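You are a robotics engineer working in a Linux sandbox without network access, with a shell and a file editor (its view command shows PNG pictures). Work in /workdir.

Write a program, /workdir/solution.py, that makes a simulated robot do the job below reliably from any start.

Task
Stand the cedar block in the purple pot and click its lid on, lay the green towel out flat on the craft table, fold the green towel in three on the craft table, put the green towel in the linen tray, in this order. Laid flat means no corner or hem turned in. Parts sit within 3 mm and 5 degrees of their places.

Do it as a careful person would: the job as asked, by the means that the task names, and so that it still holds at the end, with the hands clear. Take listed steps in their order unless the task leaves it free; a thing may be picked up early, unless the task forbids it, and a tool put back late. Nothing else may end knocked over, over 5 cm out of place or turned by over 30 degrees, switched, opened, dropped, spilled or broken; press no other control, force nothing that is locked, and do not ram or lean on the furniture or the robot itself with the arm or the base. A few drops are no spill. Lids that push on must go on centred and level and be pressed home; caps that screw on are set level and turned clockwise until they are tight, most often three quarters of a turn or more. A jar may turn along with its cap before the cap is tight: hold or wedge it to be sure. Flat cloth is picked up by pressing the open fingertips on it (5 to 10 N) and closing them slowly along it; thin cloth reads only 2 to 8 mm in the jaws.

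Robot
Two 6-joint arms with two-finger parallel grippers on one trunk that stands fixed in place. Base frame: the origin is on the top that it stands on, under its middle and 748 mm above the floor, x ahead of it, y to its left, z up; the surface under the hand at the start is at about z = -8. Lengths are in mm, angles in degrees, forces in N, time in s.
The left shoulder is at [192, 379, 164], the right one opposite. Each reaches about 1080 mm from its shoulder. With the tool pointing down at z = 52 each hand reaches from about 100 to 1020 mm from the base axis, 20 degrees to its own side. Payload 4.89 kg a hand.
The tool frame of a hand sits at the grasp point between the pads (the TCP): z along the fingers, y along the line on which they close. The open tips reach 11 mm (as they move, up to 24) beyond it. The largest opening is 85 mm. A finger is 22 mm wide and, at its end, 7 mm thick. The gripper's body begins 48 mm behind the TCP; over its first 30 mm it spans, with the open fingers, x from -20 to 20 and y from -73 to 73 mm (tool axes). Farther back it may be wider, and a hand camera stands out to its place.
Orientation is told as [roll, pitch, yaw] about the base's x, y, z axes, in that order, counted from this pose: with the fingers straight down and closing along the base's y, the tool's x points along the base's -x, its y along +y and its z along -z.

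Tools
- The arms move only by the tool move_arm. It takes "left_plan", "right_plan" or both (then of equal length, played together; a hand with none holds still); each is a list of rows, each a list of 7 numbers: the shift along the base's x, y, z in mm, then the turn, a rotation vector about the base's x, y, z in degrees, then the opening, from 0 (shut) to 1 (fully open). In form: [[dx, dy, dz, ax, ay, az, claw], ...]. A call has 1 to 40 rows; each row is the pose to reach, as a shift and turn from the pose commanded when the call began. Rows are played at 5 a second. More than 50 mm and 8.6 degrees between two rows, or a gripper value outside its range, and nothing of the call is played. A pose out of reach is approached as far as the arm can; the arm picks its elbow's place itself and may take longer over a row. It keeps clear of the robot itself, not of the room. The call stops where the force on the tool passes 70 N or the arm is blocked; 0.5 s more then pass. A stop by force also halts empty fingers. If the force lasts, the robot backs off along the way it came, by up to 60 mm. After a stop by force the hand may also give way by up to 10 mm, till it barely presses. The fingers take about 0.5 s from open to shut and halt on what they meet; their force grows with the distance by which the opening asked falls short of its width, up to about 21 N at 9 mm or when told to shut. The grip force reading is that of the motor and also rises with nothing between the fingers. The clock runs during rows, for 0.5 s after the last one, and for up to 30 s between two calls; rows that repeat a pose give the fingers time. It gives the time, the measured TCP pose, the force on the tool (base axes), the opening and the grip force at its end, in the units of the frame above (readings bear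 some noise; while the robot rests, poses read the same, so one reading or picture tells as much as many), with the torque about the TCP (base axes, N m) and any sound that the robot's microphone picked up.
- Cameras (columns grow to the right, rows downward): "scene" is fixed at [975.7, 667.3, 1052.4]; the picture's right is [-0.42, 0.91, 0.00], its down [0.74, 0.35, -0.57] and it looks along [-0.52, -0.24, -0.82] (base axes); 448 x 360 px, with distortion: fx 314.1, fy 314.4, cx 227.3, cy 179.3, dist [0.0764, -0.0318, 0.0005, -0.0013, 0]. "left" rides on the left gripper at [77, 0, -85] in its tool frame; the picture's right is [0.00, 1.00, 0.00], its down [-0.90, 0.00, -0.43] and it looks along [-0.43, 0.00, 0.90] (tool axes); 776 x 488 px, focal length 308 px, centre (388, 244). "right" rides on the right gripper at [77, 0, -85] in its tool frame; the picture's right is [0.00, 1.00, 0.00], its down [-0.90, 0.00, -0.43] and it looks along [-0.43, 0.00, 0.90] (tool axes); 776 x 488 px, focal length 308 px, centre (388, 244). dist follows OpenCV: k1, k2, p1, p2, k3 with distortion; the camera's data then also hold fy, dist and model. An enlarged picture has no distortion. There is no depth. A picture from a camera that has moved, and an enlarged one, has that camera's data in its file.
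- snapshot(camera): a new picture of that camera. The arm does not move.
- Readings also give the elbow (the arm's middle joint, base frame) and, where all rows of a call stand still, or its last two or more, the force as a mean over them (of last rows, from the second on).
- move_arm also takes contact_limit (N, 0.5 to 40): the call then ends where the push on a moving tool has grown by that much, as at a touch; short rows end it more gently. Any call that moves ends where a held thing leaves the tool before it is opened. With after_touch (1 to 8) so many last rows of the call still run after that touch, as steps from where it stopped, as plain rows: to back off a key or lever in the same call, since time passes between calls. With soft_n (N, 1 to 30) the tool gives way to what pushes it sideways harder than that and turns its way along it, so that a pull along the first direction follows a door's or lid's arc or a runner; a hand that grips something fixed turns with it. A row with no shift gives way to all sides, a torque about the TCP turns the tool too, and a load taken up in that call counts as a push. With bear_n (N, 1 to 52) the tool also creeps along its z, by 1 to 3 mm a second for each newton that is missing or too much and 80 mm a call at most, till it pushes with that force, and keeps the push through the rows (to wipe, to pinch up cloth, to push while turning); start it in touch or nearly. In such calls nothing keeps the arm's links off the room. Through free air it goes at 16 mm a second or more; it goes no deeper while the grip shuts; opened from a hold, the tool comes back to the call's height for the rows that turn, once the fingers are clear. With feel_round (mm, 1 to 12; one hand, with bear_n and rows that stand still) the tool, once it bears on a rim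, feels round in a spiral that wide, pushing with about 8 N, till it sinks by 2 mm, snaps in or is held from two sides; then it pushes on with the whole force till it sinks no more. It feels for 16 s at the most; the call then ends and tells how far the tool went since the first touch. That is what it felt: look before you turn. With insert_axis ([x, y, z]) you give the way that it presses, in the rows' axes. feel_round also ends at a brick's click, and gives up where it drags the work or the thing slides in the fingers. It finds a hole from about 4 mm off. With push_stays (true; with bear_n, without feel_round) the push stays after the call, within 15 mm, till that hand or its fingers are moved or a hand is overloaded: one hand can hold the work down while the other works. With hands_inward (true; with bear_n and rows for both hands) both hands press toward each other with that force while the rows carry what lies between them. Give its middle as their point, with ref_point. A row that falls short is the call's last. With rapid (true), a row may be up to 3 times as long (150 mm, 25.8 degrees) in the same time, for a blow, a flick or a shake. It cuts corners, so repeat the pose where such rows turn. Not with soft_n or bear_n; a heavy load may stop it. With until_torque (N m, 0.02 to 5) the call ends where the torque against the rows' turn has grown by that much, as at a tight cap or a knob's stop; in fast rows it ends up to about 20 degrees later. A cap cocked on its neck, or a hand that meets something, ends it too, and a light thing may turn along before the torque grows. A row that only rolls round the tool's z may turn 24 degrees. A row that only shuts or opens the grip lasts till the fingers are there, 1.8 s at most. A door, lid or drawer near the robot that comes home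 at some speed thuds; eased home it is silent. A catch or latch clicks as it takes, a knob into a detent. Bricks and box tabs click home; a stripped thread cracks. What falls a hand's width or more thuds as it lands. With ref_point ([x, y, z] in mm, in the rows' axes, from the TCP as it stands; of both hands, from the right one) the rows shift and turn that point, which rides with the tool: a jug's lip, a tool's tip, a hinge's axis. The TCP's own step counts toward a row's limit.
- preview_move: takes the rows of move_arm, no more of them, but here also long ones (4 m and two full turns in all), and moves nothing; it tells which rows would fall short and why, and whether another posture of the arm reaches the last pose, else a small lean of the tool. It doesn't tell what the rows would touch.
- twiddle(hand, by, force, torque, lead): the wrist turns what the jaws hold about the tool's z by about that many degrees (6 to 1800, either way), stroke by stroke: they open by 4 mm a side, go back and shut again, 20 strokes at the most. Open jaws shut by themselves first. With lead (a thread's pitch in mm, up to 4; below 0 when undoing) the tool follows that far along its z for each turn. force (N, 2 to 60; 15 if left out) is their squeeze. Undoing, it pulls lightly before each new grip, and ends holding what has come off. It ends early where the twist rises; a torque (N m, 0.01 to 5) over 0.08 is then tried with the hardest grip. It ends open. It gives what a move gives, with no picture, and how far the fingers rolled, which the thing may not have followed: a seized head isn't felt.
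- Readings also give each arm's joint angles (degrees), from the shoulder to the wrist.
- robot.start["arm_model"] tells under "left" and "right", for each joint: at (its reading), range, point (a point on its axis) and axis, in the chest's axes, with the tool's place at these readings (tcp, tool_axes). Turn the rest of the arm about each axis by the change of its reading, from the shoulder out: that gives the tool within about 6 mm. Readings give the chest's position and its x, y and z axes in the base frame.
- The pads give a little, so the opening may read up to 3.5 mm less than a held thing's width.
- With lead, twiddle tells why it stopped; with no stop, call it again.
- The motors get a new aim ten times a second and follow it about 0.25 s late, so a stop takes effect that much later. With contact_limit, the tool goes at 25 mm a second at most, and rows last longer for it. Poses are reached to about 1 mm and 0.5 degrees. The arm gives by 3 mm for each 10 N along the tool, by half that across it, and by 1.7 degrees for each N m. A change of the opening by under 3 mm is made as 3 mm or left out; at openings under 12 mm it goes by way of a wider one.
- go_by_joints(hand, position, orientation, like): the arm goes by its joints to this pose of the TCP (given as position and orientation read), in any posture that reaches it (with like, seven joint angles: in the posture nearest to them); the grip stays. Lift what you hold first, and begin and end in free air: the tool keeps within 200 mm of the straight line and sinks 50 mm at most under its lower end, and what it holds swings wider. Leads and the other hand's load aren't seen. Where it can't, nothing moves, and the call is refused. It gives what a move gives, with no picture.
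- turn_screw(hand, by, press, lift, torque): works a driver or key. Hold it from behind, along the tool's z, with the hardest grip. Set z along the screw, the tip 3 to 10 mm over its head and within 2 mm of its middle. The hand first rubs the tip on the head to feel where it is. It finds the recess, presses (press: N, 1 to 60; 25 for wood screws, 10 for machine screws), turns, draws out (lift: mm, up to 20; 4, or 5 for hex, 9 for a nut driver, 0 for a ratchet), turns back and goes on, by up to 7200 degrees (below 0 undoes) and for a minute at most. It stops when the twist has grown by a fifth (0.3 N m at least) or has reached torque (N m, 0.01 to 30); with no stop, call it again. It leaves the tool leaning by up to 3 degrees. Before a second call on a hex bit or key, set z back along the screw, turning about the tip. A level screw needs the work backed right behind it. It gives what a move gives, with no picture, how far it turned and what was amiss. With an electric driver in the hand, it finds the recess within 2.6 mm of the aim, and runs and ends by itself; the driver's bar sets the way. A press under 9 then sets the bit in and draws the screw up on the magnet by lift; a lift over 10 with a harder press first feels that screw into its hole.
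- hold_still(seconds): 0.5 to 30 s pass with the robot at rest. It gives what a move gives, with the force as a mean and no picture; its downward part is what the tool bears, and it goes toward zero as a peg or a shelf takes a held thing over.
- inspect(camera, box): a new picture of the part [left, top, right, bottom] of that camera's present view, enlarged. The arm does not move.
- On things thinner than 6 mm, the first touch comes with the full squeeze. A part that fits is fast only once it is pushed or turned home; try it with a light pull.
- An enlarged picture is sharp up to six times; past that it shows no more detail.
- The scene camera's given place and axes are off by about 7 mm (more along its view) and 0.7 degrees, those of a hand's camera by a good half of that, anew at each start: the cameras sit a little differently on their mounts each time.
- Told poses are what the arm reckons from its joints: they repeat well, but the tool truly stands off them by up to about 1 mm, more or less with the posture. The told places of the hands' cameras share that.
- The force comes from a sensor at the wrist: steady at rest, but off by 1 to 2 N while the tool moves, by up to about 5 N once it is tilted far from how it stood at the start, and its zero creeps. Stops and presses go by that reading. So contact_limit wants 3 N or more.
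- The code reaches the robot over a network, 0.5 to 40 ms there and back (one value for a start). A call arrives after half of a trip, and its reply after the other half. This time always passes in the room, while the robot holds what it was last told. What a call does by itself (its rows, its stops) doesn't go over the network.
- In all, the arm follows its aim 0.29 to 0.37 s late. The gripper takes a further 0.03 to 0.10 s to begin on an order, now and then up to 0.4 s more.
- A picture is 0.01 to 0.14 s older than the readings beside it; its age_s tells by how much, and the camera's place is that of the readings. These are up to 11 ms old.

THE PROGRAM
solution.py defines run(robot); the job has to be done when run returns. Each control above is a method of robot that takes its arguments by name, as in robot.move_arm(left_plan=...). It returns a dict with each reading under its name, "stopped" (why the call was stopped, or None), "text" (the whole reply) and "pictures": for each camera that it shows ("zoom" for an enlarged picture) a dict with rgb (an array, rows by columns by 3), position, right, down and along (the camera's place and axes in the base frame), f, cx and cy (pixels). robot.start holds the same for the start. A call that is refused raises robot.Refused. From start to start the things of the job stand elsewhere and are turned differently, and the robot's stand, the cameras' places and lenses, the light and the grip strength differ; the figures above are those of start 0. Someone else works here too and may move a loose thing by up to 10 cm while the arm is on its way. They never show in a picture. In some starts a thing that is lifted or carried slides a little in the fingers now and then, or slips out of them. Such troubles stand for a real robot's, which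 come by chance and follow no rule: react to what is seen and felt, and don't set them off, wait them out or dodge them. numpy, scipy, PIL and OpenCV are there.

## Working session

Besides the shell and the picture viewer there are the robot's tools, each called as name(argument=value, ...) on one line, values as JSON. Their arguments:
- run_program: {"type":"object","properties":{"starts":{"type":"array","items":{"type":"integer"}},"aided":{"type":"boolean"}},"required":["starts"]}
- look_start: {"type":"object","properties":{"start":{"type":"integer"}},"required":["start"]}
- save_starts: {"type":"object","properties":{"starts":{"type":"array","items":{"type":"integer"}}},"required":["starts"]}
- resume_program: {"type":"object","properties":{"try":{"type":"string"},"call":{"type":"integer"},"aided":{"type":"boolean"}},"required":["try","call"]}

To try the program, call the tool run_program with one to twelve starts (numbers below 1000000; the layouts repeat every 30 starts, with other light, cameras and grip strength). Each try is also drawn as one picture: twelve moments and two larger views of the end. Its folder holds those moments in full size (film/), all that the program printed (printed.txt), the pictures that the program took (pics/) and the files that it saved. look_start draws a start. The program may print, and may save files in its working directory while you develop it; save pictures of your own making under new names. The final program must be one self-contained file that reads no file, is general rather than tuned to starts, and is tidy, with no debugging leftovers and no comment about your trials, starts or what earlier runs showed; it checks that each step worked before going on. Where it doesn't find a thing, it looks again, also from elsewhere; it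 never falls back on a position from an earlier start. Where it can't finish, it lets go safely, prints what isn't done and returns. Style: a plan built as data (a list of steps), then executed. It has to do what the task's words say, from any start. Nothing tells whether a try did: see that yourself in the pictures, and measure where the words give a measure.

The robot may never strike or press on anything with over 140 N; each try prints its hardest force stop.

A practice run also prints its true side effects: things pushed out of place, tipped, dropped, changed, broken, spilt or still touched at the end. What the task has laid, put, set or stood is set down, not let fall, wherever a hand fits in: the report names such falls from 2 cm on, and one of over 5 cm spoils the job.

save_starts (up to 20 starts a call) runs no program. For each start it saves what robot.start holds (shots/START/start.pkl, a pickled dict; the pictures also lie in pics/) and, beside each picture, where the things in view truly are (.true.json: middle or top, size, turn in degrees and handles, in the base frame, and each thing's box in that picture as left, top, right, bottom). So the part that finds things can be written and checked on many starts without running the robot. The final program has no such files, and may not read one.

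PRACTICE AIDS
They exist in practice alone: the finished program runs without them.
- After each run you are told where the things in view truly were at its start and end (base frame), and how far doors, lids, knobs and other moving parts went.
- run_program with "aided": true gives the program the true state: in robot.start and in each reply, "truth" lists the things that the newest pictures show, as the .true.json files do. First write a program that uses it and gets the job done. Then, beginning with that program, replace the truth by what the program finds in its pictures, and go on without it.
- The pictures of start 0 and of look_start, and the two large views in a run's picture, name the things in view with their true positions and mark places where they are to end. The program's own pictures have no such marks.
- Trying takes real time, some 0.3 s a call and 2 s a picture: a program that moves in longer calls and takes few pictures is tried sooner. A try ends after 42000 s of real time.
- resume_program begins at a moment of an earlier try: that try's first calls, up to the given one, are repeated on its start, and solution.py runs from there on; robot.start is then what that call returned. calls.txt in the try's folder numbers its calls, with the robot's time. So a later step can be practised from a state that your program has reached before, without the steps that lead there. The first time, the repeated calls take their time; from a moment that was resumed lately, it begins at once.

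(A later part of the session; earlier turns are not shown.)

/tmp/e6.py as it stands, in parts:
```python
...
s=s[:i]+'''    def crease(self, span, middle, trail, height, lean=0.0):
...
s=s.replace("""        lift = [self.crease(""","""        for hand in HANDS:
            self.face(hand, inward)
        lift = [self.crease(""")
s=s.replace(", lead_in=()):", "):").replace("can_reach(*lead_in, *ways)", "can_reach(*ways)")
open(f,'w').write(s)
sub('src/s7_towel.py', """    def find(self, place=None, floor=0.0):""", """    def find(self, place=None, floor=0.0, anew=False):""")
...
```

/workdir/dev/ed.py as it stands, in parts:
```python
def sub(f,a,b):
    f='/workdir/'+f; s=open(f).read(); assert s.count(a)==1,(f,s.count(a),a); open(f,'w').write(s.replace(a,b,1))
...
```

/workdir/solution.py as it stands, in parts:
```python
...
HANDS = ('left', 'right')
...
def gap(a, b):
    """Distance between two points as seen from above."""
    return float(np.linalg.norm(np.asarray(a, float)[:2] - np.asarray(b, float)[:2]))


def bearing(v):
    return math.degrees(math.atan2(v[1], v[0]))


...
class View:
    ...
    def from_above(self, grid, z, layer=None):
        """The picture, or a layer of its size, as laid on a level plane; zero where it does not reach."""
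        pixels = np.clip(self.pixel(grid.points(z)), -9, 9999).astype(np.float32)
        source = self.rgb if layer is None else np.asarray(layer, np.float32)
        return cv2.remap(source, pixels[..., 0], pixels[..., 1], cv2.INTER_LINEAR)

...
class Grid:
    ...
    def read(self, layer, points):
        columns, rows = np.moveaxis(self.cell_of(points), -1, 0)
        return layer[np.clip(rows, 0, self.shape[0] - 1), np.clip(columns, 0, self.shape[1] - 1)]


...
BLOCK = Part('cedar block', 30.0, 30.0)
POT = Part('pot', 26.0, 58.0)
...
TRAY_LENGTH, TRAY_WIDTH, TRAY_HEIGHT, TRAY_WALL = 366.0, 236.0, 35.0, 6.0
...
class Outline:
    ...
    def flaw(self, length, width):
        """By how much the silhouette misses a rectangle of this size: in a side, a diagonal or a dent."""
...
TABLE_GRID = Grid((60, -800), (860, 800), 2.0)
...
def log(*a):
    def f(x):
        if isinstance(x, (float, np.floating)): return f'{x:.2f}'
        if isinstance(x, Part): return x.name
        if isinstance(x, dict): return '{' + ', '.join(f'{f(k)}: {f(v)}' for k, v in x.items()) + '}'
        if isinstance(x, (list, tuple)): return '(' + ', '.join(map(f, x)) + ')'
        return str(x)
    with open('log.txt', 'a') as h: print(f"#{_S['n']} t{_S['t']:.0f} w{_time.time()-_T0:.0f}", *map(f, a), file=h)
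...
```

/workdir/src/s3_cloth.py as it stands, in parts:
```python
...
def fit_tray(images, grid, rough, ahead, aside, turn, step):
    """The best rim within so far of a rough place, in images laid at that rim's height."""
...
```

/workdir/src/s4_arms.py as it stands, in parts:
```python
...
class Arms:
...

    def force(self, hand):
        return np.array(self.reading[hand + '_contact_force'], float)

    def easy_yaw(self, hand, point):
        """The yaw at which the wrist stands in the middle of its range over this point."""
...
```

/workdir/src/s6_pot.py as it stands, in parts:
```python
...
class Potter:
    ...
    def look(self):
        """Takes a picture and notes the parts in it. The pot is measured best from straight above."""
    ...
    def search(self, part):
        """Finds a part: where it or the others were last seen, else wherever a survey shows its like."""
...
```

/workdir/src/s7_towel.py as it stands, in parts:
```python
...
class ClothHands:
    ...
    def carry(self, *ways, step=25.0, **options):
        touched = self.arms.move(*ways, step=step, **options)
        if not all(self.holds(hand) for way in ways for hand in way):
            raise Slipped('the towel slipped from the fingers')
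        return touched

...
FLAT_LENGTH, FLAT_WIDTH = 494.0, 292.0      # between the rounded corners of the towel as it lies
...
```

```bash
cd /workdir && cat src/s6_pot.py src/s9_plan.py
```

```text
# ---------------------------------------------------------------- block, pot and lid

Grip = namedtuple('Grip', 'wide tight depth lift seat')     # seat: the part's top above the pot's rim
GRIPS = {BLOCK: Grip(wide=44.0, tight=22.0, depth=13.0, lift=34.0, seat=POT_FLOOR + BLOCK.height - POT.height),
         LID: Grip(wide=74.0, tight=53.0, depth=16.0, lift=41.0, seat=SHUT_POT_HEIGHT - POT.height)}
CALIBRATION_VIEWS = ((-70, 25, 250, 0), (-70, 0, 185, 130), (20, 10, 240, 0), (20, 35, 225, 0),
                     (110, 25, 220, -40), (110, 0, 185, 130))       # yaw, slant, height, the lid's distance ahead
PART_TRAVEL = 130.0


class Potter:
    """Does the work on the pot with the right hand; the parts stand too close to the left arm's foot."""

    HAND = 'right'

    def __init__(self, arms, bench):
        self.arms, self.bench = arms, bench
        self.tops = {}

    def go(self, pose, height=PART_TRAVEL, **options):
        self.arms.move(*self.arms.route({self.HAND: pose}, self.bench.table + height), rest=1, **options)

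    def can_go(self, *poses):
        first, *others = ({self.HAND: pose} for pose in poses)
        return self.arms.can_reach(*self.arms.route(first, self.bench.table + PART_TRAVEL), *others)

    def look(self):
        """Takes a picture and notes the parts in it. The pot is measured best from straight above."""
        view = self.arms.look(self.HAND)
        reach = 1.3 * (view.origin[2] - self.bench.table)
        grid = Grid(view.origin - reach, view.origin + reach, 1.5)
        found = find_parts(view, grid, self.bench.table, self.tops.get(POT))
        found = {part: top for part, top in found.items() if self.bench.on_table(top)}
        for part, top in found.items():
            moved = part not in self.tops or gap(top, self.tops[part]) > 4
            if moved or part is not POT or gap(top, view.origin) < 15:
                self.tops[part] = top
        return found

    def look_down_on(self, place, height):
        for yaw, slant in ((0, 20), (-45, 20), (-70, 15), (-70, 30), (60, 10), (-70, 42)):
            pose = camera_at(at(place, self.bench.table + height), yaw, slant)
            if self.can_go(pose):
                self.go(pose)
                return self.look()
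        return {}

    def search(self, part):
        """Finds a part: where it or the others were last seen, else wherever a survey shows its like."""
        if self.tops:
            near = self.tops.get(part, self.tops.get(POT, self.tops.get(LID)))
            for height in (185, 290):
                found = self.look_down_on(near, height)
                if part in found:
                    return found
            self.bench.park(self.HAND)
            self.bench.survey()
            self.bench.park('left')
        for view in self.bench.views.values():
            purple, cedar = spot_parts(view, TABLE_GRID, self.bench.table)
            for spot in cedar if part is BLOCK else purple:
                found = self.look_down_on(spot, 230) if self.bench.on_table(spot) else {}
                if part in found:
                    return found
        raise Trouble(f'the {part.name} was not found')

    def calibrate(self):
        """Finds how the camera sits on the hand, from pictures of the lid's holes taken all round."""
        arms, table = self.arms, self.bench.table
        self.search(LID)
        lid, sightings = self.tops[LID], []
        for yaw, slant, height, ahead in CALIBRATION_VIEWS:
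            pose = camera_at(at(lid[:2] - ahead * heading(yaw), table + height), yaw, slant)
            if self.can_go(pose):
                self.go(pose, 100)
                view = arms.look(self.HAND)
                vents = find_vents(view, lid, lid[2])
                if vents:
                    sightings.append((view.picture, view.pixel(at(vents[0], lid[2]))))
        if len(sightings) < 4:
            raise Trouble('the lid was not seen from enough sides')
        fits = [fit_mount(sightings, at(lid, table + foot + LID.height)) for foot in (0, BOARD_THICKNESS)]
        mount, lid, miss, _ = min(fits, key=lambda fit: fit[3])
        log('calib', len(sightings), mount, lid, miss, _, 'table', table)
        if miss > 1.2:
            raise Trouble('the pictures of the lid disagree')
        arms.mount[self.HAND], self.tops[LID] = mount, lid

    def grip_pose(self, part, top, axes, opening=None):
        """The pose that holds a part by its upper edge; leaning fingers take it deeper, near their low corner."""
        dip = axes[2, 0]
        corner = -dip * FINGER_HALF_WIDTH * axes[:2, 0]
        level = top[2] - GRIPS[part].depth - 8 * abs(dip)
        if part is BLOCK and gap(top, self.tops[POT]) < POT_MOUTH_RADIUS:
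            level = max(level, self.tops[POT][2] + 0.3)     # the fingers do not fit into the pot
        return tips_at(at(top[:2] - corner, level), axes, opening)

    def choose_axes(self, part, tops):
        """The most upright way to hold a part that reaches these places and keeps off the other parts."""
        def clear(yaw):
            reach = (GRIPS[part].wide / 2 + 5) * heading(yaw + 90)
            return all(gap(top[:2] + side * reach, other_top) > other.width / 2 + 14
                       for top in tops for side in (1, -1) for other, other_top in self.tops.items()
                       if other is not part and gap(top, other_top) > 15)

        for lean in (0, 8, 16, 24, 32, 40):
            for yaw in filter(clear, (-85, -65, -45, -20, 5, 30, 55, 80, 105)):
                homeward = heading(yaw) * np.sign(heading(yaw) @ (self.arms.base[self.HAND] - tops[0][:2]))
                if lean > 16 and homeward @ heading(yaw) < 0:
                    continue
                axes = tool_axes(yaw, (homeward, lean))
                poses = [self.grip_pose(part, top + UP * rise, axes, GRIPS[part].wide)
                         for top in tops for rise in (50, -5, 50)]
                if self.can_go(*poses):
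                    log('axes', part.name, yaw, lean)
                    return axes
        raise Trouble(f'the {part.name} is out of reach')

    def seat(self, part):
        """Where the middle of a part's top belongs."""
        return self.tops[POT] + GRIPS[part].seat * UP

    def pick(self, part):
        """Closes the fingers on a part, after a last look from right above it. Gives the tool's axes."""
        arms, grip = self.arms, GRIPS[part]
        for _ in range(5):
            expected = self.tops[part]
            axes = self.choose_axes(part, [expected, self.seat(part)])
            self.go(self.grip_pose(part, expected + 38 * UP, axes, FULL_OPENING), 90)
            if part not in self.look():
                self.search(part)
            elif gap(self.tops[part], expected) < 8:
                break
        else:
            raise Trouble(f'the {part.name} does not stay put')
        top = self.tops[part]
        arms.move({self.HAND: self.grip_pose(part, top + 25 * UP, axes, grip.wide)}, rest=2)
        if arms.sink(self.HAND, self.grip_pose(part, top, axes)) > 4:
            raise Trouble(f'the fingers met something beside the {part.name}')
        arms.set_opening(self.HAND, grip.tight)
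        log('grip', part.name, top, arms.opening(self.HAND), arms.reading['right_grip_force'])
        if arms.opening(self.HAND) < part.width - 4.5:
            raise Trouble(f'the {part.name} was missed')
        return axes

    def put_on_pot(self, part):
        """Takes a part and sets it into or onto the pot. If it shifts in the grip, it goes back to its place."""
        arms, hand = self.arms, self.HAND
        axes = self.pick(part)
        home = arms.tcp(hand)
        offset = home - self.tops[part]
        offset -= axes[:, 1] * (offset @ axes[:, 1])
        level = self.tops[POT][2] - POT.height + GRIPS[part].lift + part.height + offset[2]
        if gap(self.tops[part], self.tops[POT]) < 12:
            level = home[2] + (3 if part is BLOCK else 12)
            arms.move({hand: Pose(at(home, level))}, step=4)
            steady = True
        else:
            arms.move({hand: Pose(at(home, level))}, step=8)
            steady = self.approach_pot(part, axes, offset)
        if steady:
            seat = self.seat(part) + offset
            arms.move({hand: Pose(at(seat, level), axes)}, step=15, rest=1)
            over_rim = tips_at(self.tops[POT] + 0.3 * UP, axes).tcp[2]
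            arms.sink(hand, Pose(at(seat, max(seat[2] - 3, over_rim) if part is BLOCK else seat[2] - 3), axes), 5)
            log('lowered', arms.tcp(hand) - seat)
            steady = arms.tcp(hand)[2] - seat[2] < 12
        if not steady:
            log('putting back')
            arms.move({hand: Pose(at(arms.tcp(hand), level))}, {hand: Pose(at(home, level), axes)}, step=15)
            arms.sink(hand, Pose(home - 2 * UP, axes), 4)
        for play in (1, 7):
            arms.set_opening(hand, part.width + play)
        arms.shift(hand, 35 * UP, step=12)
        if steady:
            self.tops[part] = self.seat(part)

    def approach_pot(self, part, axes, offset):
        """Carries a part to beside the pot for a last look. Tells whether both are where they should be."""
        arms, hand = self.arms, self.HAND
        for aside in (42, 42, 70, 42):
            expected = self.tops[POT]
            beside = expected[:2] + offset[:2] - (part.width / 2 + aside) * unit(axes[:2, 0])
            arms.move({hand: Pose(at(beside, arms.tcp(hand)[2]), axes)}, step=15, rest=1)
            view = arms.look(hand)
            found = find_parts(view, Grid(expected - 150, expected + 150, 1.5), self.bench.table)
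            log('pot', found.get(POT), expected)
            if POT in found and gap(found[POT], expected) < 4:
                held = arms.tcp(hand) - offset
                seen = (find_vents(view, held, held[2]) if part is LID
                        else find_circle(view, held, held[2], part.width / 2, 10))
                log('held', part.name, held, seen)
                return seen is not None and gap(seen[0], held) < 3.5
            self.tops[POT] = found.get(POT, expected)
        return False

    def block_is_centred(self):
        """Looks straight down into the pot."""
        for _ in range(3):
            expected = self.tops.get(POT)
            found = self.search(POT)
            if expected is not None and gap(found[POT], expected) < 10:
                break
        if BLOCK in found:
            log('block off', found[BLOCK] - found[POT])
        return BLOCK in found and gap(found[BLOCK], found[POT]) < 1.4

    def stand_block(self):
        for _ in range(7):
            if self.block_is_centred():
                return
            if BLOCK not in self.tops:
                self.search(BLOCK)
            self.put_on_pot(BLOCK)
        raise Trouble('the block does not stand in the middle of the pot')

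    def press_lid(self):
        """Presses on the middle of the lid with shut fingertips, harder and harder, until it clicks."""
        arms, top = self.arms, self.tops[LID]
        axes = self.choose_axes(LID, [top])
        self.go(tips_at(top + 15 * UP, axes, 0), 90)
        if arms.sink(self.HAND, tips_at(top - 6 * UP, axes), 15) > 1:
            for push in (15, 25, 38, 52):
                arms.move({self.HAND: Pose()}, rest=5, bear_n=push)
                log('press', push, arms.tips(self.HAND) - top, arms.force(self.HAND), arms.sounds)
                if self.clicked():
                    break
        arms.shift(self.HAND, 60 * UP, step=15)

    def clicked(self):
        return any('snap' in sound or 'click' in sound for sound in self.arms.sounds)

    def click_lid(self):
        for _ in range(5):
            self.search(LID)
            lid = self.tops[LID]
            on_pot = lid[2] > self.bench.table + SHUT_POT_HEIGHT - 3
            log('lid', lid, self.seat(LID))
            if on_pot and self.clicked():
                return
            if on_pot and (gap(lid, self.tops[POT]) < 3 or gap(lid, self.tops[POT]) > 25):
                self.press_lid()
                continue
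            if not on_pot:
                self.stand_block()
            self.arms.sounds.clear()
            self.put_on_pot(LID)
        raise Trouble('the lid has not clicked on')

    def let_go(self):
        """After a mishap: sets down what is still held, opens the fingers and lifts them clear."""
        arms, hand = self.arms, self.HAND
        if arms.opening(hand) > arms.asked[hand] + 1.5:
            arms.sink(hand, Pose(at(arms.tcp(hand), self.bench.table + TIP_REACH)), 10)
        arms.set_opening(hand, min(FULL_OPENING, arms.opening(hand) + 12))
        arms.back_off(hand, self.bench.table + PART_TRAVEL)


# ---------------------------------------------------------------- the plan

Step = namedtuple('Step', 'goal action recover back')       # after a mishap the plan goes back by so many steps
TRIES_PER_STEP = 6


def make_plan(robot):
    arms = Arms(robot)
    bench = Bench(arms)
    potter, folder = Potter(arms, bench), Folder(arms, bench)
    return [Step('feel for the table', bench.feel_table, potter.let_go, 0),
            Step('set the camera right', potter.calibrate, potter.let_go, 0),
            Step('stand the cedar block in the pot', potter.stand_block, potter.let_go, 0),
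            Step('click the lid on', potter.click_lid, potter.let_go, 0),
            Step('find room for the towel', folder.choose_lane, potter.let_go, 0),
            Step('lay the towel out flat', folder.lay_flat, folder.put_down, 0),
            Step('fold its far third over', folder.fold_far_third, folder.put_down, 1),
            Step('fold its near third over', folder.fold_near_third, folder.put_down, 2),
            Step('put it in the linen tray', folder.stow, folder.put_down, 3)]


def execute(plan):
    """Runs the steps in order, going back after a mishap. Gives the steps that were left undone."""
    index, mishaps = 0, [0] * len(plan)
    while index < len(plan) and max(mishaps) < TRIES_PER_STEP:
        step = plan[index]
        try:
            log('STEP', step.goal)
            step.action()
            index += 1
        except Trouble as trouble:
            print(f'{step.goal}: {trouble}')
            log('TROUBLE', step.goal, trouble); peek()
            mishaps[index] += 1
            index -= step.back
            for _ in range(3):
                try:
                    step.recover()
                    break
                except Trouble as more:
                    print(f'while letting go: {more}')
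                    log('TROUBLE in recover', more)
    return plan[index:]


def run(robot):
    undone = execute(make_plan(robot))
    print('Not done: ' + '; '.join(step.goal for step in undone) if undone else 'All steps are done.')
```

```bash
cd /workdir && sed -n 1,260p src/s7_towel.py
```

```text
# ---------------------------------------------------------------- handling cloth

DIAGONAL = math.hypot(TOWEL_LENGTH, TOWEL_WIDTH)
CLOTH = 5.0                 # the height of one layer
HELD_OPENING = 1.7          # the jaws read at least this with cloth between them
FINGER_ROOM = 21.0
CLOTH_GRID = Grid((60, -720), (860, 620), 1.5)
Bite = namedtuple('Bite', 'place inward')       # the inner finger stays at the place, the other slides up to it


def trailing_curve(count=9):
    """Shares of a hanging cloth's length, forward and up from its lower end, that lay it down under a light pull."""
    return [((1 - up ** 1.3) ** (1 / 1.3), up) for up in np.cos(np.linspace(0, math.pi / 2, count)).clip(0)]


class ClothHands:
    """Looks at the towel, pinches, carries and releases it. Heights are those of the fingertips above the table."""

    def __init__(self, arms, bench):
        self.arms, self.bench = arms, bench
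        self.lane = None
        self.outline = None     # as last seen, until the towel is touched again
        self.twist = {}         # for each hand, its yaw less the bearing in which the cloth leaves its fingers

    def choose_lane(self):
        self.bench.park('right')
        self.bench.survey()
        self.lane = self.bench.lane()
        log('lane', self.lane, 'tray', self.bench.tray)

    def spot(self, hand, x, aside=0.0):
        """A place along the lane. Near the robot a hand keeps out of the other arm's way."""
        place = self.lane.place((x - self.lane.centre[0]) / self.lane.along[0])
        return np.array([x, SIDE[hand] * max(SIDE[hand] * (place[1] + aside), min(-40, 260 - x))])

    def stand_aside(self, hand):
        pose = Pose(at(self.lane.place(20, SIDE[hand] * 480), 380), tool_axes(-SIDE[hand] * 45), FULL_OPENING)
        if np.linalg.norm(self.arms.tcp(hand) - pose.tcp) > 10:
            self.arms.move(*self.arms.route({hand: pose}, self.bench.table + SAFE_HEIGHT))

    def view_of(self, hand, place, height, yaws, slants=(10, 0, -12, -24)):
        """A picture with a place in the middle of what the fingers leave clear."""
        arms, table = self.arms, self.bench.table
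        for slant in slants:
            high, behind = height * heading(10 - slant)
            for yaw in yaws:
                pose = camera_at(at(place[:2] - behind * heading(yaw), table + high), yaw, slant)
                ways = arms.route({hand: pose}, table + SAFE_HEIGHT)
                if arms.can_reach(*ways):
                    arms.move(*ways, rest=1)
                    return arms.look(hand)
                log('view: unreachable', hand, place, yaw, slant)
        raise Trouble('the camera could not be brought over the towel')

    def towel_in(self, views, floor=0.0):
        return find_towel(views, CLOTH_GRID, self.bench.table + floor + CLOTH, self.bench.top)

    def find(self, place=None, floor=0.0, anew=False):
        """The towel's outline, wherever it lies. Both hands are empty."""
        if anew or self.outline is None:
            self.stand_aside('left')
            place, views = self.lane.centre if place is None else place, []
            for yaws in ((90, 45), (90, 45), (0, 45)):
                views.insert(0, self.view_of('right', place, 510, yaws))
                outline, whole = self.towel_in(views, floor)
                if outline is None:
                    self.bench.survey()
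                    self.stand_aside('left')
                    outline, whole = self.towel_in(self.bench.views.values(), floor)
                if outline is None:
                    raise Trouble('the towel was not found')
                if whole:
                    break
                place = outline.centre
            self.outline = outline
            truth(); log('outline', len(views), outline.box, [(c.place, c.angle) for c in outline.corners])
        return self.outline

    def corner_near(self, hand, place, merit):
        """Looks down on a place and gives the corner of the towel that scores best there, if any scores above zero."""
        for height, yaws in ((320, (70, 30, 110)), (420, (30, 110, 70))):
            view = self.view_of(hand, place, height, [-SIDE[hand] * yaw for yaw in yaws], (-2, -14, -26))
            outline, _ = self.towel_in([view])
            hidden = grown(~view.visible(CLOTH_GRID, self.bench.table + CLOTH), 10)
            corners = [c for c in outline.corners if not CLOTH_GRID.read(hidden, c.place)] if outline else []
            if corners and max(map(merit, corners)) > 0:
                corner = max(corners, key=merit)
                log('corner', hand, corner.place, bearing(corner.inward), corner.angle); truth()
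                return corner
        return None

    def pose(self, hand, place, height, trail, lean=0.0, opening=None, drag=None):
        """A pose with the cloth leaving the fingers along `trail`, and the tool's top leaning the way it drags."""
        axes = tool_axes(bearing(trail) + self.twist[hand], (-trail if drag is None else drag, lean))
        return self.arms.reaching(hand, at(place, self.bench.table + height), axes, opening)

    def face(self, hand, trail):
        """Chooses which finger is the inner one, so that the hand's camera ends up on its own side."""
        self.twist[hand] = nearest(bearing(trail) + 90, -SIDE[hand] * 70, 180) - bearing(trail)

    def room_for(self, bite, opening=48.0):
        """How far the open fingers keep from other things; zero near the table's edge or the robot."""
        fingers = np.linspace(bite.place, bite.place - (opening + 4) * bite.inward, 8)
        if not self.bench.top.holds(bite.place, -25) or fingers[:, 0].mean() < NEAREST_WORK - 5:
            return 0.0
        return self.bench.room(fingers)

    def hand_for(self, place):
        return 'left' if place[1] > max(self.spot('left', place[0], -120)[1], -200) else 'right'

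    def pinch(self, bites, opening=48.0, floor=0.0, push=7):
        """Presses the open fingertips on the cloth and closes them along it. With no floor given, it is felt for."""
        arms = self.arms

        def poses(height):
            return {hand: self.pose(hand, place - inward * opening / 2, (floor or 0) + height, inward, 4, opening)
                    for hand, (place, inward) in bites.items()}

        arms.move(*arms.route(poses(75), self.bench.table + 140))
        self.outline = None
        if floor is None:
            for hand, pose in poses(2).items():
                arms.sink(hand, pose, 6, limit=push + 3)
        else:
            arms.move(poses(14), poses(6), poses(2), step=25)
        start = {hand: arms.tcp(hand) for hand in bites}
        arms.move(*({hand: Pose(start[hand] + at(bite.inward * (opening - jaws) / 2, 0), None, jaws)
                     for hand, bite in bites.items()}
                    for jaws in (opening, opening, *np.linspace(opening, 0, round(opening / 5) + 1), 0)), bear_n=push)
        log('pinch', {hand: (arms.opening(hand), arms.tips(hand)) for hand in bites})
        if any(arms.opening(hand) < HELD_OPENING for hand in bites):
            raise Trouble('the fingers did not catch the towel')

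    def holds(self, hand):
        return self.arms.asked[hand] < 1 < self.arms.opening(hand)

    def carry(self, *ways, step=25.0, **options):
        touched = self.arms.move(*ways, step=step, **options)
        if not all(self.holds(hand) for way in ways for hand in way):
            raise Slipped('the towel slipped from the fingers')
        return touched

    def stretch(self, poses_at, least, most):
        """Draws the hands apart until the cloth between them is taut. Gives their distance."""
        span = 0.0
        for _ in range(3):
            touched = self.carry(poses_at(most), step=5, contact_limit=3)
            before, span = span, gap(self.arms.tips('left'), self.arms.tips('right'))
            log('stretch', touched, span)
            if not touched or span > least or span - before < 8:
                break
        return span

    def release(self, trails, opening=36.0, iron=0.0):
        """Opens the jaws with the inner finger at rest, strokes outward over the hem, and lifts off."""
        arms = self.arms
        start = {hand: (arms.tips(hand), arms.axes(hand)) for hand in trails}

        def poses(out, up):
            return {hand: arms.reaching(hand, tips + at(-out * trails[hand], up), axes, opening)
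                    for hand, (tips, axes) in start.items()}

        arms.move(poses(opening / 2, 0), step=opening / 6, rest=1)
        arms.move(poses(opening / 2 + iron, 0), poses(opening / 2 + iron, 30), poses(opening / 2, 90), step=15)

    def trail_out(self, holder, high, low, past_edge):
        """Lets the towel hang from one hand and trails it along the lane to the table's edge. Gives the way it went."""
        edge = self.bench.top.place(self.bench.top.length / 2)[0]
        near, far = self.spot(OTHER[holder], 175), self.spot(holder, min(edge + past_edge, 750))
        out = unit(far - near)

        def pose(place, height):
            return {holder: self.pose(holder, place, height, -out)}

        self.carry(pose(near + 170 * out, high - 60), pose(near + 80 * out, high + 10), pose(near, high), rest=2)
        self.carry(pose(near + 170 * out, high - 70), pose(far, low))
        return out

    def put_down(self):
        """After a mishap: frees the empty hands, and lays down in the lane what is still held."""
        arms, table = self.arms, self.bench.table
        self.outline = None
        held = [hand for hand in HANDS if self.holds(hand) and arms.tips(hand)[2] > table + 45]
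        for hand in HANDS:
            if hand not in held[:1] and arms.asked[hand] < FULL_OPENING:
                arms.set_opening(hand, max(arms.asked[hand], 30))
                arms.back_off(hand, table + 140)
        for hand in held[:1]:
            self.stand_aside(OTHER[hand])
            self.release({hand: -self.trail_out(hand, 530, 15, -120)}, iron=15)


# ---------------------------------------------------------------- laying out, folding and stowing the towel

FLAT_LENGTH, FLAT_WIDTH = 494.0, 292.0      # between the rounded corners of the towel as it lies
HEM_INSET = 35.0
CREASE_INSET = 55.0
CARRY_HEIGHT = TRAY_HEIGHT + 40             # of the hanging towel's lower edge
FOLD_GAP = 15.0                             # the first flap stops this far short of the second crease


class Folder(ClothHands):
    """The steps of the work on the towel."""

    def __init__(self, arms, bench):
        super().__init__(arms, bench)
        self.next_end = 1       # the end, far (1) or near (-1), by which the towel is best taken up again
        self.tried = []         # corners that were gone for in vain

    def handy(self, bite):
        """Whether one hand can take the crumpled towel there."""
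        return self.room_for(bite, 56) > FINGER_ROOM and gap(bite.place, self.arms.base[self.hand_for(bite.place)]) > 270

    def take_first_corner(self, outline):
        """Lifts the towel by the corner that sticks out most. Gives the hand that holds it, or None if no corner is free."""
        def bite_at(corner):
            return Bite(corner.place + 40 * corner.inward, corner.inward)

        corners = [corner for corner in outline.corners if self.handy(bite_at(corner))]
        if not corners:
            return None
        rough = max(corners, key=lambda c: (gap(c.place, outline.centre) - 1.5 * max(0, c.angle - 100)
                                            - 200 * sum(gap(c.place, tried) < 30 for tried in self.tried)))
        self.tried.append(rough.place)
        hand = self.hand_for(bite_at(rough).place)
        self.stand_aside(OTHER[hand])
        corner = self.corner_near(hand, rough.place, lambda c: 35 - gap(c.place, rough.place))
        if corner is None:
            raise Trouble('the corner is not where it was')
        self.lift(hand, bite_at(corner if self.handy(bite_at(corner)) else rough), outline.centre)
        return hand

    def drag_into_lane(self, outline):
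        """Takes the towel wherever the fingers have room and lays it down in the lane."""
        bites = [Bite(outline.centre + share * (point - outline.centre), heading(angle))
                 for point in outline.points[::10] for share in (0.2, 0.45, 0.7) for angle in (0, 90, 180, 270)]
        bites = [bite for bite in bites if self.handy(bite) and outline.depth(bite.place) > 10]
        if not bites:
            raise Trouble('there is no room to take the towel')
        bite = max(bites, key=lambda b: (min(self.room_for(b, 56), 35) + min(outline.depth(b.place - 28 * b.inward), 25)
                                         + 0.05 * gap(b.place, outline.centre)))
        hand = self.hand_for(bite.place)
        self.stand_aside(OTHER[hand])
        self.lift(hand, bite, outline.centre)
        self.put_down()

    def lift(self, hand, bite, over):
        self.face(hand, -self.lane.along)
        self.pinch({hand: bite}, 56, floor=None)
        self.carry({hand: self.pose(hand, bite.place + 20 * bite.inward, 110, bite.inward)},
                   {hand: self.pose(hand, (bite.place + 2 * over) / 3, 350, bite.inward)})
        self.tried.clear()

    def diagonal(self, holder, span, height, aside=0.0):
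        """Both hands in line along the lane, the holder being the farther one."""
        helper = OTHER[holder]
        near, far = (self.spot(hand, x, SIDE[holder] * aside) for hand, x in ((helper, 180), (holder, 730)))
        middle, out = (near + far) / 2, unit(far - near)
        return {holder: self.pose(holder, middle + out * span / 2, height, -out),
                helper: self.pose(helper, middle - out * span / 2, height, out)}
```

```bash
cd /workdir && sed -n 261,490p src/s7_towel.py
```

```text
    def take_opposite_corner(self, holder):
        """Trails the towel out; the other hand takes its tip and stretches it. Gives the span held, zero if no tip shows."""
        helper = OTHER[holder]
        for high, low in ((570, 260), (420, 70)):
            out = self.trail_out(holder, high, low, 25)
            held = self.arms.tips(holder)[:2]
            tip = self.corner_near(helper, held - 320 * out, lambda c: (held - c.place) @ out - 235)
            bite = tip and Bite(tip.place + 38 * tip.inward, tip.inward)
            if tip and self.room_for(bite, 54) > 12:
                self.face(helper, out)
                self.pinch({helper: bite}, 54)
                self.carry({helper: self.pose(helper, bite.place, 60, tip.inward)},
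                           self.diagonal(holder, np.clip(gap(tip.place, held) - 10, 240, 400), 310))
                return self.stretch(lambda span: self.diagonal(holder, span, 310), DIAGONAL - 80, DIAGONAL - 10)
            self.stand_aside(helper)
        return 0.0

    def take_short_hem(self, holder, span):
        """Lays the towel, held by its diagonal, to one side; the helper changes to the corner next to the holder's."""
        arms, helper, side = self.arms, OTHER[holder], SIDE[holder]
        self.carry(self.diagonal(holder, span - 12, 280, -135), step=20, rest=2)
        self.carry(self.diagonal(holder, span - 12, 225, -110), self.diagonal(holder, span - 12, 35, 95), step=20)
        held = arms.tips(holder)[:2]
        out = unit(held - arms.tips(helper)[:2])
        self.release({helper: out})
        expected = held - 140 * out - side * 225 * left_of(out)
        corner = self.corner_near(helper, expected, lambda c: 170 - gap(c.place, expected) - 2 * abs(c.angle - 90))
        bite = corner and Bite(corner.place + 36 * corner.inward, corner.inward)
        if not corner or not 170 < gap(corner.place, held) < TOWEL_WIDTH + 10 or self.room_for(bite) < 12:
            raise Trouble('the corner next to the held one was not found')
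        self.face(helper, corner.inward)
        self.pinch({helper: bite})

    def lay(self, way, slant, insets, span=None):
        """Lifts the towel, held so far in from a short hem, and trails it along the lane, outward (way 1) or inward.

        The cloth leaves the fingers at this slant to the lane. Its free hem has to touch down moving forward.
        """
        arms, lane, hang = self.arms, self.lane, TOWEL_LENGTH
        trails = {hand: heading(bearing(-way * lane.along) + SIDE[hand] * way * slant) for hand in HANDS}
        lean = 20 if way > 0 else 5

        def hem(ahead, height, tilt=0.0, width=None):
            shares = {hand: 1 - inset / hang for hand, inset in insets.items()}
            return {hand: self.pose(hand, lane.place(way * (share * ahead - hang / 2), SIDE[hand] * (width or span) / 2),
                                    share * height, trails[hand], tilt, drag=way * lane.along)
                    for hand, share in shares.items()}

        here = way * lane.local((arms.tips('left') + arms.tips('right')) / 2)[0] + hang / 2
        self.carry({hand: Pose(arms.tcp(hand) + 60 * UP) for hand in HANDS})
        self.carry(hem(here - 100, 320, width=span or 215), hem(140, hang + 48, width=span or 215))
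        span = span or self.stretch(lambda width: hem(140, hang + 48, width=width), 235, TOWEL_WIDTH) - 6
        start = -min(38, lane.place(-way * hang / 2)[0] - NEAREST_WORK + 20)
        self.carry(hem(start, hang + 38, 0.75 * lean), step=15, rest=4)
        log('hanging', arms.tips('left'), arms.tips('right')); peek()
        self.carry(*(hem((start + 24) * (1 - ahead) + (hang + 4) * ahead, 7.5 + (hang - 4) * up, lean * (1 - up / 4))
                     for ahead, up in trailing_curve()), step=20)
        self.release(trails, iron=25)

    def lay_from_heap(self, outline):
        """Works from corner to corner until the hands hold a diagonal, then a short hem, and lays the towel by that."""
        holder = self.take_first_corner(outline)
        if holder is None:
            return self.drag_into_lane(outline)
        for _ in range(4):
            span = self.take_opposite_corner(holder)
            if span > DIAGONAL - 80:
                self.take_short_hem(holder, span)
                self.next_end = 1
                return self.lay(1, 45, {holder: 42, OTHER[holder]: 24})
            if not span:
                break
            self.carry(self.diagonal(holder, max(span - 60, 240), 110))
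            self.release({holder: -self.lane.along})
            self.stand_aside(holder)
            holder = OTHER[holder]
        return self.put_down()

    def hem_bites(self, corners, inward):
        """Bites just inside both corners of a short hem."""
        return {hand: Bite(corners[hand] + HEM_INSET * inward + 14 * unit(corners[OTHER[hand]] - corners[hand]), inward)
                for hand in HANDS}

    def lay_by_end(self, outline):
        """Lays the towel anew by the corners of a short hem, if one lies free. The two ends take turns."""
        choices = {}
        for first, second in outline.ends():
            inward = left_of(unit(second.place - first.place))
            way = 1 if inward @ self.lane.along < 0 else -1
            bites = self.hem_bites(dict(zip(HANDS[::-way], (first.place, second.place))), inward)
            if min(map(self.room_for, bites.values())) > FINGER_ROOM and abs(inward @ self.lane.along) > 0.7:
                choices[way] = bites
        if not choices:
            return False
        way = max(choices, key=lambda way: way == self.next_end)
        self.next_end = -way
        for hand in HANDS:
            self.face(hand, -way * self.lane.along)
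        self.pinch(choices[way])
        self.lay(way, 0, dict.fromkeys(HANDS, HEM_INSET), gap(self.arms.tips('left'), self.arms.tips('right')) + 2)
        return True

    def lies_flat(self, outline, leeway):
        """Whether the whole towel shows, on the table, off other things and within the hands' reach."""
        clear = TABLE_GRID.read(self.bench.free, outline.points).min() > 10
        placed = self.bench.top.holds(outline.points, 4).all() and outline.points[:, 0].min() > NEAREST_WORK - 20
        log('flat?', clear, placed)
        return outline.flaw(FLAT_LENGTH, FLAT_WIDTH) < leeway and clear and placed

    def lay_flat(self):
        by_end = 0
        for _ in range(8):
            outline = self.find()
            if self.lies_flat(outline, 12 + 1.5 * by_end):
                return
            if by_end < 3 and self.lay_by_end(outline):
                by_end += 1
            else:
                by_end = 0
                self.lay_from_heap(outline)
        raise Trouble('the towel does not lie flat')

    def fold_over(self, corners, forward, travel, floor):
        """Takes a short hem by its corners and turns it over, so that it comes to lie that far forward."""
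        arc, tilt = 95.0, 45.0
        inboard = {hand: unit(corners[OTHER[hand]] - corners[hand]) for hand in HANDS}
        bites = self.hem_bites(corners, forward)
        run = travel - 2 * HEM_INSET

        def poses(ahead, height, lean=tilt, slack=3.0, opening=None):
            return {hand: self.pose(hand, bite.place + ahead * forward + slack * inboard[hand], height, forward,
                                    lean - 4, opening, drag=forward) for hand, bite in bites.items()}

        for hand in HANDS:
            self.face(hand, forward)
        self.pinch(bites)
        self.next_end = 1 if forward @ self.lane.along > 0 else -1
        self.carry(*(poses(run * (1 - math.cos(math.pi * u)) / 2, arc * math.sin(math.pi * u) + u * (floor + 20),
                           tilt * min(1, 1.5 * u)) for u in np.linspace(0, 1, 13)[1:]))
        self.arms.move(poses(run, floor + 20, opening=25))
        self.arms.move(poses(run + 20, floor + 25, slack=-7), poses(run + 20, floor + 90, slack=-7),
                       poses(run, floor + 130, 4, -7), step=25)

    def hems(self, outline):
        """The corners of the far and the near end, by hand, and the way from the near end to the far one."""
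        quad = sorted(outline.quad(), key=lambda corner: corner @ self.lane.along)
        near, far = (dict(zip(HANDS, sorted(end, key=lambda corner: -corner @ self.lane.across)))
                     for end in (quad[:2], quad[2:]))
        return far, near, (sum(far.values()) - sum(near.values())) / 2

    def fold_far_third(self):
        far, _, out = self.hems(self.find())
        length = np.linalg.norm(out)
        travel = length * 2 / 3 - FOLD_GAP
        self.fold_over(far, -unit(out), travel, CLOTH)
        if self.find().flaw(length - travel / 2, FLAT_WIDTH) > 25:
            raise Trouble('the first fold came out crooked')

    def fold_near_third(self):
        _, near, out = self.hems(self.find())
        self.fold_over(near, unit(out), np.linalg.norm(out) - 12, 3 * CLOTH)
        if self.find(floor=CLOTH).flaw(FLAT_WIDTH, FLAT_LENGTH / 3 + 10) > 25:
            raise Trouble('the second fold came out crooked')

    def locate_tray(self):
        """A fresh look at the tray from above, and a new survey if it is not where it was."""
        bench = self.bench
        for _ in range(3):
            if bench.tray:
                view = self.view_of('right', bench.tray.centre, 480, (90, 45, 0))
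                image = view.from_above(TABLE_GRID, bench.table + TRAY_HEIGHT)
                tray = find_tray(image, TABLE_GRID, bench.tray.holds(TABLE_GRID.points(0), 40))
                if tray and gap(tray.centre, bench.tray.centre) < 25:
                    log('tray', tray)
                    bench.tray = tray
                    return tray
            bench.survey()
            self.stand_aside('left')
        raise Trouble('the linen tray was not found')

    def crease(self, span, middle, trail, height, lean=0.0):
        """Both hands on the folded towel's first crease."""
        return {hand: self.pose(hand, middle - SIDE[hand] * left_of(trail) * span / 2, height, trail, lean)
                for hand in HANDS}

    def ways_into(self, tray, span, width):
        """Ways, within both arms' reach, that bring the hanging towel over the tray and trail it sideways into it."""
        hang = width - CREASE_INSET
        shifts = [(0, 0), (20, 0), (-18, 14), (20, 14), (20, -14)]
        if gap(tray.place(span / 2, -30), self.arms.base['left']) > 1010:
            shifts.insert(0, shifts.pop(2))
        for ahead, leftward in shifts:
            begin = leftward + width / 2 + 6
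            ways = [self.crease(span, tray.place(ahead, begin + 10), tray.across, hang + CARRY_HEIGHT),
                    *(self.crease(span, tray.place(ahead, begin - (hang + 10) * along), tray.across, 18 + hang * up, 10)
                      for along, up in trailing_curve())]
            if self.arms.can_reach(*ways):
                log('into tray', ahead, leftward)
                return ways
        raise Trouble('the linen tray is out of reach')

    def stow(self):
        """Lifts the folded towel by both ends of its first crease, which keeps its flaps shut, and lays it in the tray."""
        arms = self.arms
        tray = self.locate_tray()
        far, _, out = self.hems(self.find(floor=CLOTH, anew=True))
        inward, width = -unit(out), np.linalg.norm(out)
        hang, span = width - CREASE_INSET, gap(*far.values()) - 56
        start = sum(far.values()) / 2 + CREASE_INSET * inward
        for hand in HANDS:
            self.face(hand, inward)
        lift = [self.crease(span, start + 0.8 * hang * (1 - along) * inward, inward, 10 + hang * up)
                for along, up in trailing_curve(5)[::-1]]
        carry = [self.crease(span, middle, -heading(angle), hang + CARRY_HEIGHT)
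                 for middle, angle in zip(np.linspace(start + 0.8 * hang * inward, tray.place(40, 240), 6),
                                          np.linspace(bearing(out), bearing(-tray.across), 6))]
        self.pinch({hand: Bite(start - SIDE[hand] * left_of(inward) * span / 2, inward) for hand in HANDS}, 56, CLOTH, 9)
        self.carry(*lift, *carry, step=20, rest=1)
        views = [arms.look(hand) for hand in HANDS]
        self.carry(*self.ways_into(tray, span, width), step=15)
        self.release(dict.fromkeys(HANDS, tray.across), iron=6)
        towel, tray = self.find(tray.centre, 3 * CLOTH), self.locate_tray()
        log('stowed', tray.local(towel.quad()).astype(int).tolist())
        if towel.flaw(FLAT_WIDTH, FLAT_LENGTH / 3) > 45 or not tray.holds(towel.points, 3).all():
            raise Trouble('the towel does not lie neatly in the tray')
```

```bash
cd /workdir && cat dev/ed.py dev/p9.py dev/sum.sh && cat > /tmp/e.py <<'EOF'
exec(open('dev/ed.py').read())
f='src/s7_towel.py'
sub(f,"""        views = [arms.look(hand) for hand in HANDS]
        self.carry(*self.ways_into""","""        images = [arms.look(hand).from_above(TABLE_GRID, self.bench.table + TRAY_HEIGHT) for hand in HANDS]
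        seen = fit_tray(images, TABLE_GRID, tray, 108, 108, 20, 4)
        log('tray again', seen and gap(seen.centre, tray.centre), seen and bearing(seen.along) - bearing(tray.along))
        if seen and gap(seen.centre, tray.centre) > 15:
            tray = self.bench.tray = seen
        self.carry(*self.ways_into""")
sub(f,"begin = leftward + width / 2 + 6","begin = leftward + width / 2")
sub(f,"flaw(FLAT_WIDTH, FLAT_LENGTH / 3 + 10) > 25","flaw(FLAT_WIDTH, FLAT_LENGTH / 3) > 28")
sub('src/s6_pot.py',"found[POT]) < 1.4","found[POT]) < 1.3")
EOF
python3 /tmp/e.py; sh dev/build.sh; tail -5 solution.py
```

```text
def sub(f,a,b):
    f='/workdir/'+f; s=open(f).read(); assert s.count(a)==1,(f,s.count(a),a); open(f,'w').write(s.replace(a,b,1))
def between(f,a,b,new):
    f='/workdir/'+f; s=open(f).read(); i=s.index(a); j=s.index(b,i+1); open(f,'w').write(s[:i]+new+s[j:])
exec(open('dev/lib.py').read())
import time
for d in sorted(glob.glob(sys.argv[1])):
    z=table_of(d); fs=sorted(glob.glob(d+'/pics/*.png'))
    m=re.findall(r'w\d+ tray \(\[ *(\S+) +(\S+) *\], \[ *(\S+) +(\S+) *\]',open(d+'/log.txt').read()); c=np.array(m[0],float)
    L=[f for f in fs if 'left' in f][-1]; R=[f for f in fs if 'right' in f and f>L][0]
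    t0=time.time()
    t=fit_tray([load(f).from_above(TABLE_GRID,z+TRAY_HEIGHT) for f in (L,R)],TABLE_GRID,Box(c[:2],unit(c[2:]),1,1),108,108,20,4)
    print(d[-3:],c,t and (t.centre-c[:2],round(bearing(t.along))),round(time.time()-t0,1))
# one block per start: steps' key numbers
for d in runs/$1_*; do echo "== ${d##*start} $(grep -m1 ' lane' $d/log.txt | sed -E 's/.*lane \(//; s/, 500.*//; s/ +/ /g')"; python3 - $d <<'P'
import re,sys
out=[];T=None
for l in open(sys.argv[1]+'/log.txt'):
    n=l.split()[0]
    if ' T ((' in l: T=l.split()[-2]
    elif ' outline ' in l: out.append(f'[{T}]')
    elif ' flaw ' in l:
        v=[float(x) for x in re.findall(r'-?\d+\.\d*',l.split('flaw')[1])]
        m=max(abs(x) for x in v[:7])
        if m<100: out.append(f'f{m:.0f}')
    elif ' pinch ' in l: out.append('p'+'/'.join(re.findall(r'\((-?\d+\.\d)',l)))
    elif ' stretch ' in l: out.append('s%.0f'%float(l.split()[-1]))
    elif 'STEP' in l and re.search('fold|tray|flat',l): out.append('|'+{'out':'LAY','far':'F1','near':'F2','linen':'STOW'}[re.search('out|far|near|linen',l).group()])
    elif 'TROUBLE' in l: out.append(f'\n   !{n} '+l.split('TROUBLE')[1].strip()[:90]+'\n  ')
    elif 'REACH' in l: out.append(f'\n   R{n} '+re.sub(r'hand out of reach.*?can:','',l.split('REACH')[1].strip())[:110])
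    elif 'HEARD' in l and 'snap' not in l: out.append('H:'+l.split('HEARD')[1].strip())
    elif 'putting back' in l: out.append('putback')
print('  ',' '.join(out))
P
done
    try: _run(_Spy(robot))
    finally:
        K = _S['K']
        if 'moth guard pot' in K: log('END', {n: (np.subtract(K[n]['centre'], K['moth guard pot']['centre']), K[n].get('tilt')) for n in ('cedar block', 'vented lid') if n in K})
        truth()
```

```bash
cd /workdir && cat > /tmp/e.py <<'EOF'
exec(open('dev/ed.py').read())
sub('src/s6_pot.py',"""        if BLOCK in found:
            log('block off', found[BLOCK] - found[POT])
""","""        log('block off', BLOCK in found and found[BLOCK] - found[POT])
""")
EOF
python3 /tmp/e.py
cat > dev/final.py <<'EOF'
"""Builds the clean solution.py from src/, and lists names that are never used."""
import ast, glob, re, collections
text = ''.join(open(f).read() for f in sorted(glob.glob('/workdir/src/s[0-9]*.py')))
lines = [l for l in text.split('\n') if not re.match(r'\s*(log|truth|peek|save)\(', l)]
text = '\n'.join(lines).rstrip('\n') + '\n'
text = re.sub(r'\n{4,}', '\n\n\n', text)
tree = ast.parse(text)
assert not re.search(r'(?<![\w.])(log|truth|peek|save)\(', text), re.findall(r'.*(?<![\w.])(?:log|truth|peek|save)\(.*', text)
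open('/workdir/solution.py', 'w').write(text)
count = collections.Counter(re.findall(r'\w+', text))
names = set()
for n in ast.walk(tree):
    if isinstance(n, (ast.FunctionDef, ast.ClassDef)): names.add(n.name)
    elif isinstance(n, ast.Name) and isinstance(n.ctx, ast.Store): names.add(n.id)
    elif isinstance(n, ast.Attribute) and isinstance(n.ctx, ast.Store): names.add(n.attr)
    elif isinstance(n, ast.alias): names.add(n.asname or n.name)
print('once only:', sorted(n for n in names if count[n] < 2))
for fn in ast.walk(tree):
    if isinstance(fn, ast.FunctionDef):
        st = {n.id for n in ast.walk(fn) if isinstance(n, ast.Name) and isinstance(n.ctx, ast.Store)} | {a.arg for a in fn.args.args}
        ld = {n.id for n in ast.walk(fn) if isinstance(n, ast.Name) and isinstance(n.ctx, ast.Load)}
        if st - ld - {'_', 'self'}: print('unused in', fn.name, st - ld - {'_', 'self'})
print(len(text.split('\n')), 'lines; longest', max(map(len, text.split('\n'))))
EOF
python3 dev/final.py
```

```text
once only: ['force']
1580 lines; longest 128
```

```bash
cd /workdir && cat > /tmp/e.py <<'EOF'
exec(open('dev/ed.py').read())
sub('src/s6_pot.py',"arms.force(self.HAND)","arms.reading['right_contact_force']")
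sub('src/s4_arms.py',"""    def force(self, hand):
        return np.array(self.reading[hand + '_contact_force'], float)

""","")
EOF
python3 /tmp/e.py; grep -n "\.force(" src/*; python3 dev/final.py; cp solution.py dev/final_038.py
```

```text
once only: []
1577 lines; longest 128
```

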